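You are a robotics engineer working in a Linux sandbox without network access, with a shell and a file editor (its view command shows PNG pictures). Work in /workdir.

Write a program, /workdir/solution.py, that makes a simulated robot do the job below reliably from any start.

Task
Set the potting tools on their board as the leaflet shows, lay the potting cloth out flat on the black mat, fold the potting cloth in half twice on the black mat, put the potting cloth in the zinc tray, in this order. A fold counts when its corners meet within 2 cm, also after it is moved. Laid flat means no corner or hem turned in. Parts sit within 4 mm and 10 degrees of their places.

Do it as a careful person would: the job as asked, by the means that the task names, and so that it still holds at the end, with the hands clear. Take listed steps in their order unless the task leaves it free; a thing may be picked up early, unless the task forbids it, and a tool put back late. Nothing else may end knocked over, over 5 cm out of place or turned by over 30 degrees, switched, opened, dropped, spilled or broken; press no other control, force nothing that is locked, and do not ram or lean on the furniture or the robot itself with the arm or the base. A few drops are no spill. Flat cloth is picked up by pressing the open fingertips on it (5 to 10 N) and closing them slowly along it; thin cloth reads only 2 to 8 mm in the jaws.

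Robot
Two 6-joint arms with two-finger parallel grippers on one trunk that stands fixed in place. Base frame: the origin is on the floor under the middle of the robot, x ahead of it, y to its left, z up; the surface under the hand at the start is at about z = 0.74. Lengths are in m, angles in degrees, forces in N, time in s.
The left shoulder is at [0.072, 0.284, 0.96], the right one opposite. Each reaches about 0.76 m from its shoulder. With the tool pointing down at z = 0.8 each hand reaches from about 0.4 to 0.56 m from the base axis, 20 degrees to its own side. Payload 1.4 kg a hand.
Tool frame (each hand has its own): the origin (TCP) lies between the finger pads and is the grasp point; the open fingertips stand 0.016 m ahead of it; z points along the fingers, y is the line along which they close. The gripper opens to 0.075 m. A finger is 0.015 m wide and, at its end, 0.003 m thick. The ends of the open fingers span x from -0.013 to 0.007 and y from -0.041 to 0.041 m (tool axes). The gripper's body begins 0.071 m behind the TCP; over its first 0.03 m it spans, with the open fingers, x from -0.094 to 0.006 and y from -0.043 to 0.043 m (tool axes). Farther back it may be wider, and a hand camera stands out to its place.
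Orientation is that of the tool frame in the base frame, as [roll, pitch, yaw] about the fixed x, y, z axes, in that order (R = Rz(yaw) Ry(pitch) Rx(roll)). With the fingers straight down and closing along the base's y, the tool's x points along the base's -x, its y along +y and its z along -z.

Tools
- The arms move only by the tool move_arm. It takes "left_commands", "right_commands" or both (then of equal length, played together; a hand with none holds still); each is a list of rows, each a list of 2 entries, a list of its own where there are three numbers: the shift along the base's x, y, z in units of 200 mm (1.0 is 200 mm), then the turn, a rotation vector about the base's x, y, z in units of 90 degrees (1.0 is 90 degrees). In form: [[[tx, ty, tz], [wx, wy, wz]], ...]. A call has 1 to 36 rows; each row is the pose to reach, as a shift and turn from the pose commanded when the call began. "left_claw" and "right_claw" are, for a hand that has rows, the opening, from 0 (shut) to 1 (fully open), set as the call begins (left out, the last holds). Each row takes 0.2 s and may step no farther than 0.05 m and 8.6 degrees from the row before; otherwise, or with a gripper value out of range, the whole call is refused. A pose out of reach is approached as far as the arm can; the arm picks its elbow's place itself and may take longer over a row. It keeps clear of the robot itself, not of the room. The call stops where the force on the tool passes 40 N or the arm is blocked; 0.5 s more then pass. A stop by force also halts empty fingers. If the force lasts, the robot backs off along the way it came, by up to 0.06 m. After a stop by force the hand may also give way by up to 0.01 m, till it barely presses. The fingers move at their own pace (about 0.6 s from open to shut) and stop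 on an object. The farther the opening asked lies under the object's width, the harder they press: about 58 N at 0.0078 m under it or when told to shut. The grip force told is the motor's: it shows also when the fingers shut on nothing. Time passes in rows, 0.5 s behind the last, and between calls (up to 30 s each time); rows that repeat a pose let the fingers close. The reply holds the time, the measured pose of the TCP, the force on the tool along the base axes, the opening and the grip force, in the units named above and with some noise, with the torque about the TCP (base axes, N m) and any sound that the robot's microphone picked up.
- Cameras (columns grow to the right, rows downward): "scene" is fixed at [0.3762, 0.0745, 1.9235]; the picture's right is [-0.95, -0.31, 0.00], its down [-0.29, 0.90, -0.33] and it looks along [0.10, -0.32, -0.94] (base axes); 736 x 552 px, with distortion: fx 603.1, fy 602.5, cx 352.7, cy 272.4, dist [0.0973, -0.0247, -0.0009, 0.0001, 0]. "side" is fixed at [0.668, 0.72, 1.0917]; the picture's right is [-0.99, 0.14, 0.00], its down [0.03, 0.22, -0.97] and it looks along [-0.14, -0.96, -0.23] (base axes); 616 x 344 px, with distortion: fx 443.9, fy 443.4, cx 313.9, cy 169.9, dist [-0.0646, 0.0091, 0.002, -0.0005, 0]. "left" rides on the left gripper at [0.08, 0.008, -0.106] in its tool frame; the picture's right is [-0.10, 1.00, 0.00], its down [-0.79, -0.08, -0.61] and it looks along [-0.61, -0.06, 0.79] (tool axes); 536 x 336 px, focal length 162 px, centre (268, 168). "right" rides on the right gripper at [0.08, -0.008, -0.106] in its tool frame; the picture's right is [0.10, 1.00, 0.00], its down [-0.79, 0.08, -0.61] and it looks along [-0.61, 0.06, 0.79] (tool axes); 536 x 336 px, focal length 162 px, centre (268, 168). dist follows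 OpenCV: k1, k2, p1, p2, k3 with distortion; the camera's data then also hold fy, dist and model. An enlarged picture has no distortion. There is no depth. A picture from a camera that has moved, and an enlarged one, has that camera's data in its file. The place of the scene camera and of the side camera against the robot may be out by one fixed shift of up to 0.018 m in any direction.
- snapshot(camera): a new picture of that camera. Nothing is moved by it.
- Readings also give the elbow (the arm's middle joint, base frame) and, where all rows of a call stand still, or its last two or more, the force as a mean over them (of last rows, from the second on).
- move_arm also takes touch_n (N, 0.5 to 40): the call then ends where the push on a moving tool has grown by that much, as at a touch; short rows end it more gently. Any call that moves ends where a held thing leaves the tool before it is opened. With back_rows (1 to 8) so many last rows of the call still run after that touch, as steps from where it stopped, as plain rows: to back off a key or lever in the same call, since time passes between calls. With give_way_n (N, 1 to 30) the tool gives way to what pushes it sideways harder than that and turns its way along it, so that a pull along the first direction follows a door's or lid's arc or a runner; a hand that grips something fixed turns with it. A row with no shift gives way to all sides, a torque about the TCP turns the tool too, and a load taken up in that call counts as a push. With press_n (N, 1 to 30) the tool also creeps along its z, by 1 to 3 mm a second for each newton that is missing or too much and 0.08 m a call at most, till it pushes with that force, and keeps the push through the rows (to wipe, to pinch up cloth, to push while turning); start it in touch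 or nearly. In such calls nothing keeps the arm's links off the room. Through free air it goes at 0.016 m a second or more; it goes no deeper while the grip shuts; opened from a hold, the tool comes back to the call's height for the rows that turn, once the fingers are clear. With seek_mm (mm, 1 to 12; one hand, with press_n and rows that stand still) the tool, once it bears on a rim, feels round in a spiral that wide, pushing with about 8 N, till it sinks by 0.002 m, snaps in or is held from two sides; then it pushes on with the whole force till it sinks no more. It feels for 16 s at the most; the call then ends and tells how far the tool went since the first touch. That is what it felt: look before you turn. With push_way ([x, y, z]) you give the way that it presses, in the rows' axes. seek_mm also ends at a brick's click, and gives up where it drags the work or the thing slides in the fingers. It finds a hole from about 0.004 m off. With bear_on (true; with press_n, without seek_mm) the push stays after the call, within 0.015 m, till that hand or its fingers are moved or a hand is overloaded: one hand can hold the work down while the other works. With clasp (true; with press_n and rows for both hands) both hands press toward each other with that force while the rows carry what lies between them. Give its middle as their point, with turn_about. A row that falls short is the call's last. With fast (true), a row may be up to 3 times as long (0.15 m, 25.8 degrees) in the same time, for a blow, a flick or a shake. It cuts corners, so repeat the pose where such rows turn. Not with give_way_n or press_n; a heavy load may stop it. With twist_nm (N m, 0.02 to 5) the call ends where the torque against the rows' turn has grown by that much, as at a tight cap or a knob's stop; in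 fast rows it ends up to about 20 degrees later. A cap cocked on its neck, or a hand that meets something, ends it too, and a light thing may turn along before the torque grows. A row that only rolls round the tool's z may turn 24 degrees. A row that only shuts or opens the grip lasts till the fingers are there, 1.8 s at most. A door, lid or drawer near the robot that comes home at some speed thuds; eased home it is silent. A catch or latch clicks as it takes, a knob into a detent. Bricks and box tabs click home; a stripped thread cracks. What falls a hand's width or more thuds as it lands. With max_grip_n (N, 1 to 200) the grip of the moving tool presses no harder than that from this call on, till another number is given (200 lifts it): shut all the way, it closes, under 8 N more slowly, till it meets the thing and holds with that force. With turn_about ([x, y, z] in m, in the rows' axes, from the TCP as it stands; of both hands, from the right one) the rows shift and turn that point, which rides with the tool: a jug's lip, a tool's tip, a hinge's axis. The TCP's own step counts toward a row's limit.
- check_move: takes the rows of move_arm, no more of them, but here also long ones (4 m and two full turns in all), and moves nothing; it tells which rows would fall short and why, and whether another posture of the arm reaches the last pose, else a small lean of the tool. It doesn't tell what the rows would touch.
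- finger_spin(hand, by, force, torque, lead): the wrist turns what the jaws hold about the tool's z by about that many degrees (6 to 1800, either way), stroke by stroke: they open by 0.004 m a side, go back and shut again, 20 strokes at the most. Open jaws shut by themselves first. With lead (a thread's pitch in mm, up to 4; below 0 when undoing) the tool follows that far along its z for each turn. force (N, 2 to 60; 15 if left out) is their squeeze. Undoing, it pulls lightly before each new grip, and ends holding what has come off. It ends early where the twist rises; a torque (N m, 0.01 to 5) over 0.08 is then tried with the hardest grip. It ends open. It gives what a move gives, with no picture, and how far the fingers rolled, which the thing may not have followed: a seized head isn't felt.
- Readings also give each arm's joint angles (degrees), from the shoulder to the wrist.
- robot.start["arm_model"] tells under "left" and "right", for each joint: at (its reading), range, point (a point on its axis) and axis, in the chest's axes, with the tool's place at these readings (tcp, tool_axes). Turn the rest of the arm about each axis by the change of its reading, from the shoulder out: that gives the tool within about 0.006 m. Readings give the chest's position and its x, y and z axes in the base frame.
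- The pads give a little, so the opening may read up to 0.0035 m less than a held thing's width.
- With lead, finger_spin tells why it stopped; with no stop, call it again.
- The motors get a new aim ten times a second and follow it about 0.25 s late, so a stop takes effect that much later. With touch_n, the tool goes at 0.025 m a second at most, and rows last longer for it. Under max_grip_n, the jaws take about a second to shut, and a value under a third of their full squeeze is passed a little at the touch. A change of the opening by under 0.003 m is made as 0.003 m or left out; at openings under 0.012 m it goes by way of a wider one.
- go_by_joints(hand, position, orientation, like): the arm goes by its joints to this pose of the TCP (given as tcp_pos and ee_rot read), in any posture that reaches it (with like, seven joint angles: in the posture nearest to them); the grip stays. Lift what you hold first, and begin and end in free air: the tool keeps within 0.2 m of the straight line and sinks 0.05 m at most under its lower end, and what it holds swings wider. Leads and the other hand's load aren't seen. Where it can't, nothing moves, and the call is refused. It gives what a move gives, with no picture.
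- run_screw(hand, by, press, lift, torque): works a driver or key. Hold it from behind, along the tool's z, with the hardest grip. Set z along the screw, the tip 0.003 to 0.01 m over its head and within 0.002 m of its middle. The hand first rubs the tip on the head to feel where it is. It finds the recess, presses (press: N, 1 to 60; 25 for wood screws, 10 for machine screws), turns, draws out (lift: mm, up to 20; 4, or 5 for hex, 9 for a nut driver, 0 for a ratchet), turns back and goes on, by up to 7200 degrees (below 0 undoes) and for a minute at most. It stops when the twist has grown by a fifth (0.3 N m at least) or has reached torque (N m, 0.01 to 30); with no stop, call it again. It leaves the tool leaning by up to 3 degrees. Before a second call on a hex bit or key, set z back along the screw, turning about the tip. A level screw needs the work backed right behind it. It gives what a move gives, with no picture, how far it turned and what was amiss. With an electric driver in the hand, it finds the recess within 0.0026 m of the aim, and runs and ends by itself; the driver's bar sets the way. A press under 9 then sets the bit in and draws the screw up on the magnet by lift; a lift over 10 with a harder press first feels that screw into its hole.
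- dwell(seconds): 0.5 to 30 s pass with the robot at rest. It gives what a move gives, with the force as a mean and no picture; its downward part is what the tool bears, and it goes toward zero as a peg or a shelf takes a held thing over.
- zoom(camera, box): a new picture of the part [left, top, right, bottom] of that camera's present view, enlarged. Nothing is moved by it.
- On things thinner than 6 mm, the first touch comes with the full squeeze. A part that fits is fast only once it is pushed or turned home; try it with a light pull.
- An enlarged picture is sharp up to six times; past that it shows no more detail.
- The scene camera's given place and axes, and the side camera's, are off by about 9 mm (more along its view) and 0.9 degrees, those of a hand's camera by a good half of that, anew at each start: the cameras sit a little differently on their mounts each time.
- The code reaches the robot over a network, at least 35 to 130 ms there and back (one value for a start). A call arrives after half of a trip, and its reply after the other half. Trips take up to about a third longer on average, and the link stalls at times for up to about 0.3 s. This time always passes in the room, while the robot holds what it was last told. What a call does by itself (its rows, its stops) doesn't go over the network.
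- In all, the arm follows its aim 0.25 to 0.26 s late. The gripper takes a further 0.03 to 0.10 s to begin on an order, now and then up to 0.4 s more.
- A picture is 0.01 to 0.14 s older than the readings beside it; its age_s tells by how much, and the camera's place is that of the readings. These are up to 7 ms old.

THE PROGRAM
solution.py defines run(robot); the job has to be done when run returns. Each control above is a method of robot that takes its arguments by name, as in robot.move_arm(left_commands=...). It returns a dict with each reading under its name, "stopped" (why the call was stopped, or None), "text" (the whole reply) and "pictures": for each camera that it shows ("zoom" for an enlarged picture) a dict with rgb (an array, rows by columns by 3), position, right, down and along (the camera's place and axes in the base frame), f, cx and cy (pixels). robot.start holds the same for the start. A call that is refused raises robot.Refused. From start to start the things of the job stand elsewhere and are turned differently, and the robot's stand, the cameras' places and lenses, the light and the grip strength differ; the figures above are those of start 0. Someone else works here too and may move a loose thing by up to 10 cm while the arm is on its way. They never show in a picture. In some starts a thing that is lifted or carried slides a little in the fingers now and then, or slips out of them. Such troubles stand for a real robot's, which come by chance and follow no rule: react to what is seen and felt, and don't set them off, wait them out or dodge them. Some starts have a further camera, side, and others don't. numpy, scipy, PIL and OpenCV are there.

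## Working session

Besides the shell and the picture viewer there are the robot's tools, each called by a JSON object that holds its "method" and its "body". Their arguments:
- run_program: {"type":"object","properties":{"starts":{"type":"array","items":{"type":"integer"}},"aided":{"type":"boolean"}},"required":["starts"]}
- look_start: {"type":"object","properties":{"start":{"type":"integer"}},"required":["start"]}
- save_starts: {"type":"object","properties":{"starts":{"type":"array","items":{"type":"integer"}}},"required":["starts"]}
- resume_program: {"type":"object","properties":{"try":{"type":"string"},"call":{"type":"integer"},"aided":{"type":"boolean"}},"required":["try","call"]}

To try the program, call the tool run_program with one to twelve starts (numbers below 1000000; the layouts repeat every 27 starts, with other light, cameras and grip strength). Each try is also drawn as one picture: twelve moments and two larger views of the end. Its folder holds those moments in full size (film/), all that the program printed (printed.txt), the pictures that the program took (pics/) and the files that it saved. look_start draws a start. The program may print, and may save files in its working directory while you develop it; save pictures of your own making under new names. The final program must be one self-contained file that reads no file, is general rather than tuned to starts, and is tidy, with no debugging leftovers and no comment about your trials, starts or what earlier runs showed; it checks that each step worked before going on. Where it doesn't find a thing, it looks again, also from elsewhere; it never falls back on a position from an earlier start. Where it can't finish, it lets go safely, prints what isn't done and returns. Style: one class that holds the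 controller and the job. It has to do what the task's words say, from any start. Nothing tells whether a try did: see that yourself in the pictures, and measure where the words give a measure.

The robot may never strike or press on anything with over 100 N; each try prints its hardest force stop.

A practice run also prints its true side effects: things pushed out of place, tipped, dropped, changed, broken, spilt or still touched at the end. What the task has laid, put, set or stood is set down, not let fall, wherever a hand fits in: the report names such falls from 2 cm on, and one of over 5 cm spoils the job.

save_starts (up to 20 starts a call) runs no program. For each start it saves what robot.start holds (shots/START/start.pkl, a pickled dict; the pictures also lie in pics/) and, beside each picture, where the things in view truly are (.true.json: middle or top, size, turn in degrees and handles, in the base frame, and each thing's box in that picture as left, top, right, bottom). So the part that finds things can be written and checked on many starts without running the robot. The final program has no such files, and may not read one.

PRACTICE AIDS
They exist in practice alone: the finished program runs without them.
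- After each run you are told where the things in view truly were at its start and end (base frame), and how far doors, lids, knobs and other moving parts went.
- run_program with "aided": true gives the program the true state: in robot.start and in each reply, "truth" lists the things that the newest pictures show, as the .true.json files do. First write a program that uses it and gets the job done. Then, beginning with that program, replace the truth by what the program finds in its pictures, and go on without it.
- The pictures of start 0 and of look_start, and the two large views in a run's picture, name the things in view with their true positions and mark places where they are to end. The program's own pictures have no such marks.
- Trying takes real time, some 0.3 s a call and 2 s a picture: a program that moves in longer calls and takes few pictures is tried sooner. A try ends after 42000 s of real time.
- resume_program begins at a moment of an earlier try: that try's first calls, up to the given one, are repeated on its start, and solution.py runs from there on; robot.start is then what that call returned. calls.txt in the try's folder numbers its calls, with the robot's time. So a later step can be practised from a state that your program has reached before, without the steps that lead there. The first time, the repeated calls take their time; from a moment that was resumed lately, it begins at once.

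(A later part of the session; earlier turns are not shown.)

View /workdir/runs/075_start17/film.png

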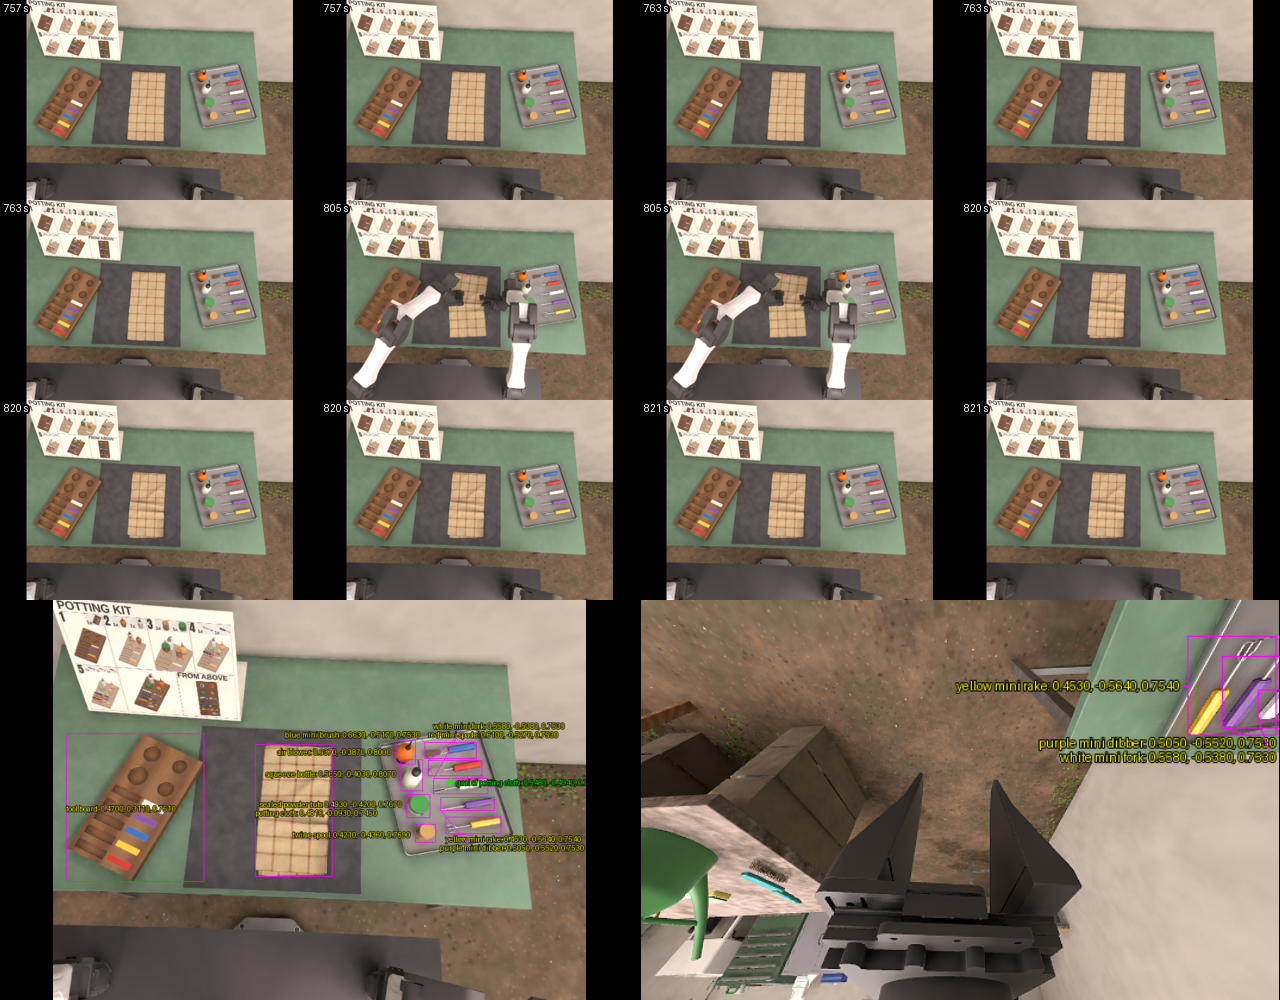

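```bash
cd /workdir
cat > exp/s5.py <<'E'
def run(robot):
    j=restore_from(robot,'/workdir/runs/059_start17/ck_412.pkl');guarded(body,j);times(j)
class Walk(Hold):
    def __init__(s,j,steps=4,gap=.02,off=0,z=.004,pics=True):
        s.j=j;v=j.cloth_in_sight();st=oblong(v,j.stage[1])
        g=min(j.crease_grips(v,st.corners,(0,2),(HEM_INSET,0,.022,0)),key=lambda g:g.cost);s.g,s.poses,s.v,s.st=g,g.poses,v,st
        s.way=across(g.u)*-np.sign(across(g.u)[0]);s.o=g.middle;s.order=j.order=[3,0,1,2];s.C0=true_corners(j).copy()
        s.closed='left' if g.u@st.facing>0 else 'right';s.open=OTHER[s.closed];op,cl=s.open,s.closed;j.axes2=np.array([s.way,SIDE[op]*g.u])
        s.at={h:shifted(T,lift_to(s.way*((-.0026 if h==op else .0026)+off),0.)) for h,T in s.poses.items()}
        span=apply(s.at[cl],FINGERTIP)-apply(s.at[op],FINGERTIP);T=shifted(s.at[op],span)
        j.travel(op,shifted(T,.05*UP),.05,still=1);j.pinch({op:T},.05,0,.003);s.note('pinch',pics)
        for k in range(1,steps+1):
            j.work_jaws([op],gap);G=shifted(s.at[op],span*(1-k/steps)+z*UP)
            j.follow({op:[shifted(T,z*UP)]*(k==1)+[G]},.02);j.settle(op,G,.002,2);j.work_jaws([op],0,max_grip_n=25);s.note('step%d'%k,pics and k%2==0)
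        j.travel(cl,shifted(s.at[cl],.05*UP),.036,still=1);j.pinch({cl:s.at[cl]},.036,0,.003,4);s.note('both',pics)
    def note(s,tag,pics):
        j=s.j
        if pics: s.close_up(tag)
        else: j.robot.snapshot(camera='left')
        log('  ',tag,np.round((true_corners(j)-s.C0)[s.order,:2]@j.axes2.T*1e3).astype(int).T.tolist(),j.gap(s.open),j.gap(s.closed),np.round((j.tip(s.open)-apply(s.at[s.open],FINGERTIP))*1e3),'t %.0f'%j.reading['clock'])
def body(j):
    H=Walk(j)
E
./mk.sh clib ilib plib slib s5
```

```text
(no output)
```

{"method": "resume_program", "body": {"try": "059_start17", "call": 412, "aided": true}}

```text
start 17: the program ran to its end; ended at 835 s after 62 calls; force stops 0; side effects: potting cloth is still touched; picture: runs/076_start17/film.png
truly, at the start (base frame, m): tool board middle [0.461, 0.298, 0.751], turned -112.0 degrees; red mini spade middle [0.61, -0.527, 0.753], turned 103.0 degrees; yellow mini rake middle [0.453, -0.564, 0.754], turned 103.0 degrees; blue mini brush middle [0.663, -0.517, 0.753], turned 103.0 degrees; purple mini dibber middle [0.505, -0.552, 0.753], turned 103.0 degrees; white mini fork middle [0.558, -0.538, 0.753], turned 103.0 degrees; squeeze bottle middle [0.565, -0.403, 0.807], turned 13.0 degrees; air blower middle [0.637, -0.387, 0.8], turned 13.0 degrees; sealed powder tub middle [0.493, -0.42, 0.767], turned 13.0 degrees; twine spool middle [0.421, -0.436, 0.769], turned 13.0 degrees; potting cloth middle [0.507, -0.035, 0.765], its own corners [[0.425, 0.06, 0.743], [0.491, -0.026, 0.743], [0.563, -0.165, 0.743], [0.447, 0.042, 0.751]], 19% lying open; black mat top [0.486, -0.05, 0.742], turned -90.0 degrees; kit tray top [0.548, -0.494, 0.744], turned 13.0 degrees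; zinc tray middle [0.548, -0.494, 0.748], turned 13.0 degrees
truly, at the end (base frame, m): tool board middle [0.47, 0.311, 0.751], turned -114.0 degrees; red mini spade middle [0.61, -0.527, 0.753], turned 103.0 degrees; yellow mini rake middle [0.453, -0.564, 0.754], turned 103.0 degrees; blue mini brush middle [0.663, -0.517, 0.753], turned 103.0 degrees; purple mini dibber middle [0.505, -0.552, 0.753], turned 103.0 degrees; white mini fork middle [0.558, -0.538, 0.753], turned 103.0 degrees; squeeze bottle middle [0.565, -0.403, 0.807], turned 13.0 degrees; air blower middle [0.637, -0.387, 0.8], turned 13.0 degrees; sealed powder tub middle [0.493, -0.42, 0.767], turned 13.0 degrees; twine spool middle [0.421, -0.436, 0.769], turned 13.0 degrees; potting cloth middle [0.498, -0.02, 0.747], its own corners [[0.688, 0.005, 0.743], [0.327, 0.07, 0.743], [0.326, 0.068, 0.744], [0.686, 0.008, 0.744]], 43% lying open; black mat top [0.486, -0.05, 0.742], turned -90.0 degrees; kit tray top [0.548, -0.494, 0.744], turned 13.0 degrees; zinc tray middle [0.548, -0.494, 0.748], turned 13.0 degrees
```

```bash
cd /workdir; cut -c1-200 runs/076_start17/dev.txt; python fg.py runs/076_start17 1
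```

```text
   board share 0.99 [-0.  0.]
   again {'left': array([-12.5,  12.3,   0. ])}
   again {'left': array([-12.7,  10.7,   0. ])}
   again {'left': array([-17.7,   4.6,   0. ])}
   [short] 19 of reach, approached as far as the arm can: row 2 (row 2: the arm is stretched; short by 0.0 m and 0.0 degrees) right_tcp_pos: [0.0158, -0.5416, 0.9934] right_ee_rot: [179.8, 9.6, 79.9] 
   pinch left lean 28 0.0031 [[-18, 5, 4], [-11, 11, -2], [-10, 9, -1]]
   pinch [[8, 8, -7, -8], [-16, -16, -38, -38]] 0.0031 0.0195 [ -12. -144.   -1.] t 798
   step1 [[-3, -3, -10, -11], [-16, -16, -30, -30]] 0.0025 0.0195 [  -4. -114.    6.] t 806
   step2 [[-9, -8, -16, -21], [-14, -14, -17, -20]] 0.0019 0.0195 [ -1. -76.   4.] t 810
   step3 [[-17, -16, -25, -29], [-2, -2, 26, 24]] 0.0022 0.0195 [ -0. -39.   5.] t 815
   step4 [[-24, -22, -38, -40], [11, 10, 71, 72]] 0.0022 0.0195 [ 0. -0.  5.] t 820
   pinch right lean 24 0.0 [[-1, 0, 3], [-2, 0, 1], [-2, -1, 1]]
   both [[-24, -22, -38, -40], [11, 10, 71, 72]] 0.0022 0.0 [ 0. -0.  5.] t 834
real {'snapshot': 6, 'zoom': 10, 'go_by_joints': 6, 'move_arm': 137, 'move_armP': 36} cpu 3
```

View /workdir/tmp/m.png

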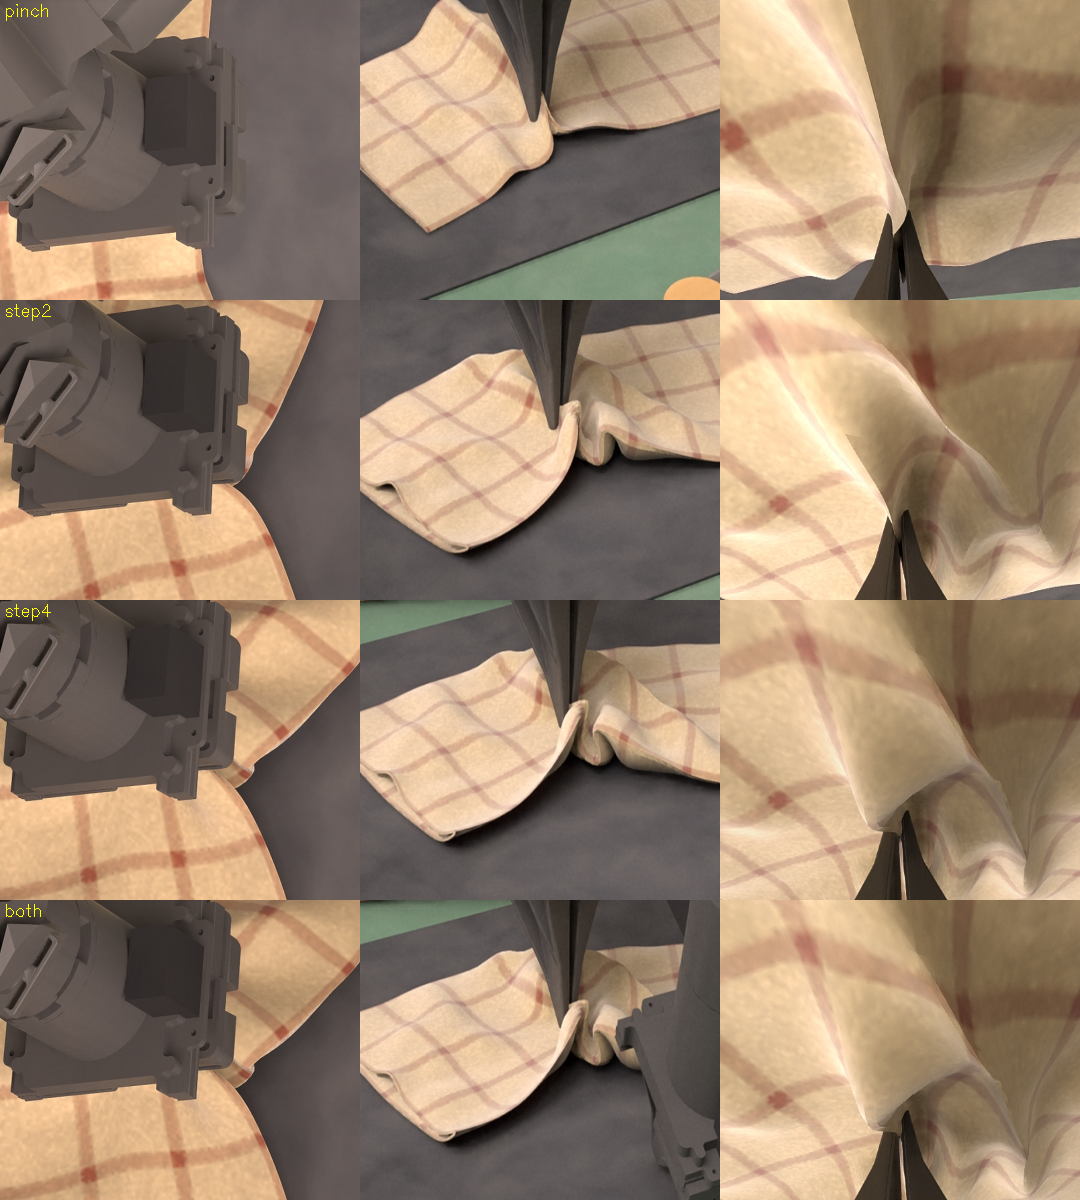

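```bash
cd /workdir && wc -l src/*.py && cat src/q_fold.py
```

```text
   211 src/a_geom.py
   256 src/b_vision.py
   107 src/c_body.py
    92 src/d_space.py
   218 src/e_cloth_vision.py
   320 src/f_items.py
   290 src/g_arms.py
   179 src/h_plan.py
   455 src/k_items.py
   194 src/m_room.py
   458 src/p_cloth.py
   290 src/q_fold.py
    36 src/r_job.py
  3106 total

    # ------------------------------------------------------------ folding

    def footprint_costs(self, ground, middles, u, half):
        """How unfit the mat is for a rectangle of cloth at these middles, with its first half size along u."""
        shape = box_grid((0, 0), half, 0.02)[:, :2] @ np.array([u, across(u)])
        return map_value(ground, ground.cost, np.asarray(middles)[..., None, :] + shape).mean(-1)

    def crease_grips(self, view, corners, sides, insets):
        """The ways for two hands to pinch a crease that runs from the middle of one of these sides to the opposite one."""
        halves, grips = (corners + np.roll(corners, -1, 0)) / 2, []
        for k in sides:
            u = unit(halves[k] - halves[k - 2])
            left, right = inset_point(view, halves[k], -u, insets[k]), inset_point(view, halves[k - 2], u, insets[k - 2])
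            poses, cost = self.pinch_pair({"left": left, "right": right}, dict.fromkeys(HANDS, heading(across(u))), FOLD_GAP)
            grips.append(NS(u=u, middle=(left + right) / 2, reach=norm(left - right) / 2, poses=poses, cost=cost, inner=None))
        return [grip for grip in grips if grip.cost < 50]

    def strip_grips(self, view, strip):
        """The ways to pinch the strip across its middle, each with the inner pinch that the hand at the open edge makes first."""
        grips, rest = self.crease_grips(view, strip.corners, (0, 2), (HEM_INSET, 0.0, RIDGE_INSET, 0.0)), RIDGE_INSET - OPEN_INSET
        for grip in grips:
            hand = min(HANDS, key=lambda h: SIDE[h] * grip.u @ strip.facing)
            grip.inner, grip.middle, grip.reach = {hand: grip.poses[hand]}, grip.middle + SIDE[hand] * grip.u * rest / 2, grip.reach + rest / 2
            T, cost = self.pinch_options(hand, grip.middle + SIDE[hand] * grip.u * grip.reach, heading(across(grip.u)), RIDGE_GAP, 0.0)
            cost += (50 * (T[:, :3, 1] @ grip.poses[hand][:3, 1] < 0)
                     + 2 * crowding(self.arms_apart({hand: T, OTHER[hand]: grip.poses[OTHER[hand]][None]}, FOLD_GAP)))
            grip.poses[hand], grip.cost = T[cost.argmin()], 0.3 * grip.cost + cost.min()
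        return [grip for grip in grips if grip.cost < 50]

    def fold_places(self, grips, run, sequel):
        """Where cloth that hangs from its crease may be laid after such a run, best first; sequel(way) rates the way that the crease comes to face."""
        ground, middles, places = self.ground_costs(), box_grid(self.mat[:2, 3], (0.14, 0.14), 0.014)[:, :2], []
        for grip, side in itertools.product(grips, (1, -1)):
            way, width = side * across(grip.u), grip.reach + HEM_INSET + 0.01
            cost = (grip.cost + sequel(way) + 8 * self.footprint_costs(ground, middles, grip.u, (width, HALF_SIDE / 2 + 0.015))
                    + 0.15 * self.footprint_costs(ground, middles - way * (run - 0.1), grip.u, (width, 0.02)) + np.linalg.norm(middles - grip.middle, axis=1))
            for h in HANDS:
                end = middles + SIDE[h] * grip.u * grip.reach + way * (HALF_SIDE / 2 - RIDGE)
                last, first = (np.linalg.norm(p - SHOULDER[h][:2], axis=1) for p in (end, end - way * (run - 0.02)))
                cost = cost + (8 * np.maximum(last - 0.5, 0) + 8 * np.maximum(first - 0.6, 0) + 8 * np.maximum(0.26 - np.minimum(last, first), 0)
                               + 15 * np.maximum(0.06 - map_value(ground, ground.room, end), 0))
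            places += [NS(cost=float(cost[k]), grip=grip, way=way, middle=middles[k]) for k in np.argsort(cost)[[0, 8, 30, 80]]]
        return sorted(places, key=lambda place: place.cost)

    def plan_folds(self, grips, route, sequel, closed=(0, 0)):
        """Ways to lift the cloth by its crease and lay it down along a route, with its closed edge the higher one; best first."""
        found, (backs, heights, tilts, slants) = [], np.array([(0, HALF_SIDE + 0.032, 0, 0), *route]).T
        for place in self.fold_places(grips, backs[1], sequel):
            grip = place.grip
            middles = np.c_[place.middle + np.outer(HALF_SIDE / 2 - RIDGE - backs, place.way), MAT_Z + heights]
            middles[0, :2] = grip.middle
            arms = grip.reach * np.c_[np.outer(np.cos(slants), grip.u), np.sin(slants) * np.sign(grip.u @ closed)]
            turns = [turn(tilt * lift_to(across(place.way), 0.0)) for tilt in tilts]
            place.plans, effort = self.plan_routes(grip.poses, {h: middles + SIDE[h] * arms for h in HANDS},
                                                   {h: [R @ grip.poses[h][:3, :3] for R in turns] for h in HANDS}, creased=True)
            place.parts = (grip.cost, place.cost, effort)  # DEV
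            place.cost += 0.2 * effort
            found += [place] if effort < 50 else []
            if len(found) == 6:
                break
        return sorted(found, key=lambda place: place.cost)

    def to_tray(self):
        return unit(self.tray[:2, 3] - self.mat[:2, 3])

    def first_folds(self, view):
        return self.plan_folds(self.crease_grips(view, squareness(view).corners, range(4), [HEM_INSET] * 4), FIRST_FOLD, lambda way: -0.2 * way @ self.to_tray())

    def second_folds(self, view, strip):
        return self.plan_folds(self.strip_grips(view, strip), SECOND_FOLD,
                               lambda way: 0.5 * way[0] - 0.3 * unit(way + strip.facing) @ self.to_tray(), strip.facing)

    def strip_places(self, strip):
        """The strip's present place and the best place on the mat for its second fold, each with its cost."""
        ground, middles = self.ground_costs(), np.vstack([strip.middle, box_grid(self.mat[:2, 3], (0.14, 0.14), 0.014)[:, :2]])
        reach, places = np.max([np.linalg.norm(middles - SHOULDER[h][:2], axis=1) for h in HANDS], 0), []
        for swing in np.radians(np.roll(np.arange(-120, 121, 10), -12)):
            facing = direction(heading(strip.facing) + swing)
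            cost = (6 * self.footprint_costs(ground, middles, facing, (HALF_SIDE / 2 + 0.01, HALF_SIDE + 0.01)) + 0.25 * abs(swing)
                    + 2 * np.linalg.norm(middles - strip.middle, axis=1) - 0.3 * facing @ self.to_tray() + 1.5 * facing[0] ** 2
                    + 5 * np.maximum(reach - 0.46, 0))
            for k in [0] * (not places) + list(np.argsort(cost)[[0, 5, 15]]):
                points = middles[k] + np.outer([HALF_SIDE / 2 - HEM_INSET, RIDGE_INSET - HALF_SIDE / 2 + 0.004 * bool(places)], facing)
                grip = 0.6 * min(self.pinch_pair(dict(zip(HANDS, points[::s])), dict.fromkeys(HANDS, heading(across(facing))), FOLD_GAP)[1] for s in (1, -1))
                places.append(NS(cost=cost[k] + grip, middle=middles[k], swing=swing, grip=grip))
        return places[0], min(places[1:], key=lambda place: place.cost)

    def steer_strip(self, strip, place):
        """Draws the strip by the corner, and in the way, that bring it nearest to a place."""
        ground, options, length = self.ground_costs(), [], across(strip.facing)
        for corner, angle, run in itertools.product(strip.corners, np.radians(range(0, 101, 20)), (0.025, 0.05, 0.09, 0.13)):
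            out, aside = (u * np.sign(u @ (corner - strip.middle)) for u in (length, strip.facing))
            point, by = corner - 0.028 * (out + aside), run * (math.cos(angle) * out + math.sin(angle) * aside)
            corners, swing = towed(strip.corners, point, by)
            lying = self.footprint_costs(ground, corners.mean(0), direction(heading(length) + swing), (HALF_SIDE, HALF_SIDE / 2))
            cramped = max(0.03 - map_value(ground, ground.room, point + by), 0) + 0.01 * map_value(ground, ground.cost, np.array([point, point + by])).sum()
            options.append((0.3 * abs(place.swing - swing) + norm(place.middle - corners.mean(0)) + 0.15 * lying + 3 * cramped + 0.1 * run, point, by, swing))
        return any(self.draw_cloth(*option[1:]) for option in sorted(options, key=lambda o: o[0])[:25])

    def arrange_strip(self, closed):
        """Turns and straightens the strip until both hands can take it across its middle; gives the view and the strip, or None."""
        for attempt in range(14):
            view = self.cloth_in_sight()
            strip = view and oblong(view, closed)
            if not strip or not 0.4 < view.share < 0.56:
                return None
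            closed, short, (here, best) = strip.facing, CLOTH_SIDE - strip.sides[[0, 2]], self.strip_places(strip)
            flaw = max(*short, *strip.ragged[[0, 2]], 0.7 * strip.skew)
            dev_strip(self, view, strip, flaw, here, best)  # DEV
            if attempt == 13 and flaw < 0.02:
                return view, strip
            if flaw < 0.035 and (here.grip > best.grip + 1.2 or here.cost > best.cost + 0.5 + 0.15 * attempt):
                self.steer_strip(strip, best)
            elif flaw > 0.008 + 0.0004 * attempt:
                k = 2 * int(short.argmax())
                ends = sorted(((k, k + 1), (k + 1, k)), key=lambda e: (strip.corners[e[0]] - strip.corners[e[1]]) @ (strip.middle - best.middle))
                any(self.draw_cloth(strip.corners[i] + 0.04 * unit(strip.middle - strip.corners[i]) + 0.01 * unit(strip.corners[3 - i] - strip.corners[i]),
                                    (0.015 + flaw) * unit(strip.corners[i] - strip.corners[other])) for i, other in ends)
            else:
                return view, strip
        return None

    def pinch_strip(self, poses, inner):
        """Takes both layers of the strip. Only a pinch at its closed edge raises both, so the other hand follows that ridge outward."""
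        (hand, T), = inner.items()
        if not self.pinch({OTHER[hand]: poses[OTHER[hand]]}, FOLD_GAP, 0.0, 0.003):
            return False
        self.follow({hand: [shifted(T, 0.045 * UP)]}, claws={hand: RIDGE_GAP})
        if not self.pinch(inner, RIDGE_GAP, 0.0, 0.003, 5):
            return False
        self.work_jaws([hand], 0.022)
        self.follow({hand: [shifted(T, 0.006 * UP), shifted(poses[hand], 0.005 * UP)]}, 0.02)
        self.settle(hand, shifted(poses[hand], 0.004 * UP), 0.002, 2)
        self.work_jaws([hand], 0, 2, max_grip_n=25)
        return True

    def fold(self, view, places, thinnest):
        """Pinches the crease with both hands, lifts the cloth and lays it at the first passable place; gives that place, or None."""
        for place in places:
            poses = place.grip.poses
            for hand, T in poses.items():
                if norm(self.where(hand) - shifted(T, 0.06 * UP)) > 0.1:
                    self.travel(hand, shifted(T, 0.06 * UP), FOLD_GAP, still=2)
            if self.passable({h: [T, *place.plans[h]] for h, T in poses.items()}):
                break
        else:
            return None
        dev_place(self, place)  # DEV
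        shifts = {h: self.cloth_shift(h, view, apply(T, FINGERTIP)[:2]) for h, T in poses.items()}
        if any(shift is None for shift in shifts.values()):
            return None
        poses, between = {h: shifted(T, lift_to(shifts[h], 0.0)) for h, T in poses.items()}, lift_to(sum(shifts.values()) / 2, 0.0)
        if place.grip.inner:
            held = self.pinch_strip(poses, {h: shifted(T, between) for h, T in place.grip.inner.items()})
        else:
            held = self.pinch(poses, FOLD_GAP, 0.012, 0.003)
        dev_ridge(self, view, place, shifts)  # DEV
        if not held or not all(thinnest < self.gap(h) < 0.009 for h in HANDS):
            self.let_go(HANDS, FOLD_GAP)
            return None
        held = not self.follow(place.plans, 0.03, free=False) and all(map(self.holds_cloth, HANDS))
        dev_laid(self)  # DEV
        self.release_crease(HANDS)
        return place if held else None

    def release_crease(self, hands):
        """Opens a little and draws the fingers back off the crease."""
        if max(self.tip(h)[2] for h in hands) > MAT_Z + 0.03:
            return self.put_down()
        self.work_jaws(hands, 0.016)
        back = {h: shifted(self.where(h), 0.004 * UP - 0.035 * self.where(h)[:3, 2]) for h in hands}
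        return self.follow({h: [T, shifted(T, 0.05 * UP)] for h, T in back.items()}, 0.02, still=0)

    def fold_once(self):
        """Lays the cloth out flat and folds it in half; gives the way that the crease faces, or None."""
        for _ in range(4):
            view = self.lay_flat()
            if view is None:
                break
            dev_stage(self, 'flat')  # DEV
            place = self.fold(view, self.first_folds(view), 0.001)
            if place:
                return place.way
        return None

    def fold_again(self, closed):
        """Folds the strip, whose crease faces this way, in half; gives the ways that both creases face, or None."""
        dev_stage(self, 'fold1', closed)  # DEV
        for _ in range(3):
            view, strip = self.arrange_strip(closed) or (None, None)
            if strip is None:
                break
            dev_stage(self, 'strip', strip.facing)  # DEV
            closed, place = strip.facing, self.fold(view, self.second_folds(view, strip), 0.00295)
            if place:
                return closed, place.way
        return None

    # ------------------------------------------------------------ taking the folded cloth to the tray

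    def aim_packet(self, creases):
        """Turns the folded cloth until its closed corner points at the tray; gives its view and outline, or None if it is not folded."""
        for attempt in range(5):
            view = self.cloth_in_sight()
            if view is None or not 0.19 < view.share < 0.32:
                return None
            packet = oblong(view, creases[1])
            packet.creases = across(packet.facing) * np.sign(across(packet.facing) @ creases[0]), packet.facing
            swing = wrap(heading(self.tray[:2, 3] - packet.middle) - heading(sum(packet.creases)))
            dev_packet(self, view, packet, swing)  # DEV
            if abs(swing) < 0.3 or attempt == 4:
                break
            swing = next((s for s in np.clip(swing, -1.4, 1.4) * np.array([1, 0.6, 0.3]) if self.draw_cloth(packet.middle, np.zeros(2), s, 0.06)), 0.0)
            creases = [direction(heading(way) + swing) for way in packet.creases]
        return view, packet

    def plan_tow(self, point, along, by):
        """How one hand takes the folded cloth by its crease at a point and tows it, low, over the rim into the tray."""
        route = [*lift_to([point + 0.04 * unit(by), point + by - 0.03 * unit(by)], MAT_Z + TOW_HEIGHT), lift_to(point + by, TRAY_Z + 0.009)]
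        best = NS(cost=math.inf)
        for hand in HANDS:
            poses, costs = self.pinch_options(hand, point, along, RIDGE_GAP, 0.0, height=MAT_Z + 0.007)
            for half in np.split(np.arange(len(poses)), 2):
                k = half[costs[half].argmin()]
                if costs[k] < min(best.cost, 50):
                    plans, cost = self.plan_routes({hand: poses[k]}, {hand: route}, creased=True)
                    if cost < 50 and costs[k] + 0.2 * cost < best.cost:
                        best = NS(cost=costs[k] + 0.2 * cost, hand=hand, pose=poses[k], plans=plans)
        return best

    def tow(self, view, packet, aside, wary):
        """Takes the folded cloth this far from its closed corner and tows it into the tray; tells whether it was held."""
        k = int((packet.corners[1] - packet.corners[0]) @ packet.creases[0] > 0)
        apex, along, back = packet.corners[k], packet.corners[1 - k] - packet.corners[k], packet.corners[3 - k] - packet.corners[k]
        point = apex + unit(back) * max(norm(back) - HALF_SIDE + RIDGE - 0.008, 0.003) + aside * unit(along)
        by = self.tray[:2, 3] - packet.middle
        plan = self.plan_tow(point, heading(across(along)), by + 0.015 * unit(by))
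        log('   tow', plan.cost, plan.cost < 50 and plan.hand, 'size', packet.sides)  # DEV
        if plan.cost >= 50:
            return False
        hand = plan.hand
        self.travel(hand, shifted(plan.pose, 0.06 * UP), RIDGE_GAP, still=2)
        shift = self.cloth_shift(hand, view, point)
        if shift is None and wary:
            return False
        T = plan.pose if shift is None else shifted(plan.pose, lift_to(shift / 2, 0.0))
        for goal, step in ((shifted(T, 0.035 * UP), 0.02), (T, 0.012)):
            self.follow({hand: [goal]}, step)
            self.settle(hand, goal, 0.002, 2)
        self.work_jaws([hand], 0, 2, max_grip_n=25)
        log('   tow grip', self.gap(hand))  # DEV
        if not self.holds_cloth(hand):
            self.let_go([hand], RIDGE_GAP)
            return False
        self.follow(plan.plans, 0.025, free=False)
        dev_laid(self)  # DEV
        self.release_crease([hand])
        return True

    def settle_in_tray(self):
        """Slides the folded cloth off the tray's rim, square into its middle; gives the view of it once it lies inside, or None."""
        for attempt in range(4):
            self.park()
            self.track_furniture(self.picture("scene"))
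            view = self.look_at_cloth("scene", self.tray[:2, 3], 0.3)
            if view is None:
                break
            margin = (TRAY_HALF - np.abs(apply(inverse(self.tray), lift_to(view.outline, TRAY_Z))[:, :2])).min()
            dev_tray(self, view, margin)  # DEV
            if margin > (0.026, 0.016, 0.008, 0.004)[attempt]:
                return view
            packet = oblong(view, self.tray[:2, 0])
            if attempt == 3 or norm(packet.middle - self.tray[:2, 3]) > 0.11:
                break
            swing = 0.8 * wrap(heading(self.tray[:, 0]) - heading(packet.facing))
            self.draw_cloth(packet.middle, self.tray[:2, 3] - packet.middle, swing, 0.06, TRAY_Z + 0.002)
        return None

    def stow_cloth(self, creases):
        """Brings the folded cloth, whose creases face these ways, into the tray; tells whether it lies there and is still folded."""
        dev_stage(self, 'fold2', creases)  # DEV
        for attempt, aside in enumerate((0.03, 0.03, 0.045, 0.06, 0.03)):
            view, packet = self.aim_packet(creases) or (None, None)
            if packet is None:
                break
            creases, view = packet.creases, self.tow(view, packet, aside, attempt < 1) and self.settle_in_tray()
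            if view:
                return 0.19 < view.share < 0.32
        return False
```

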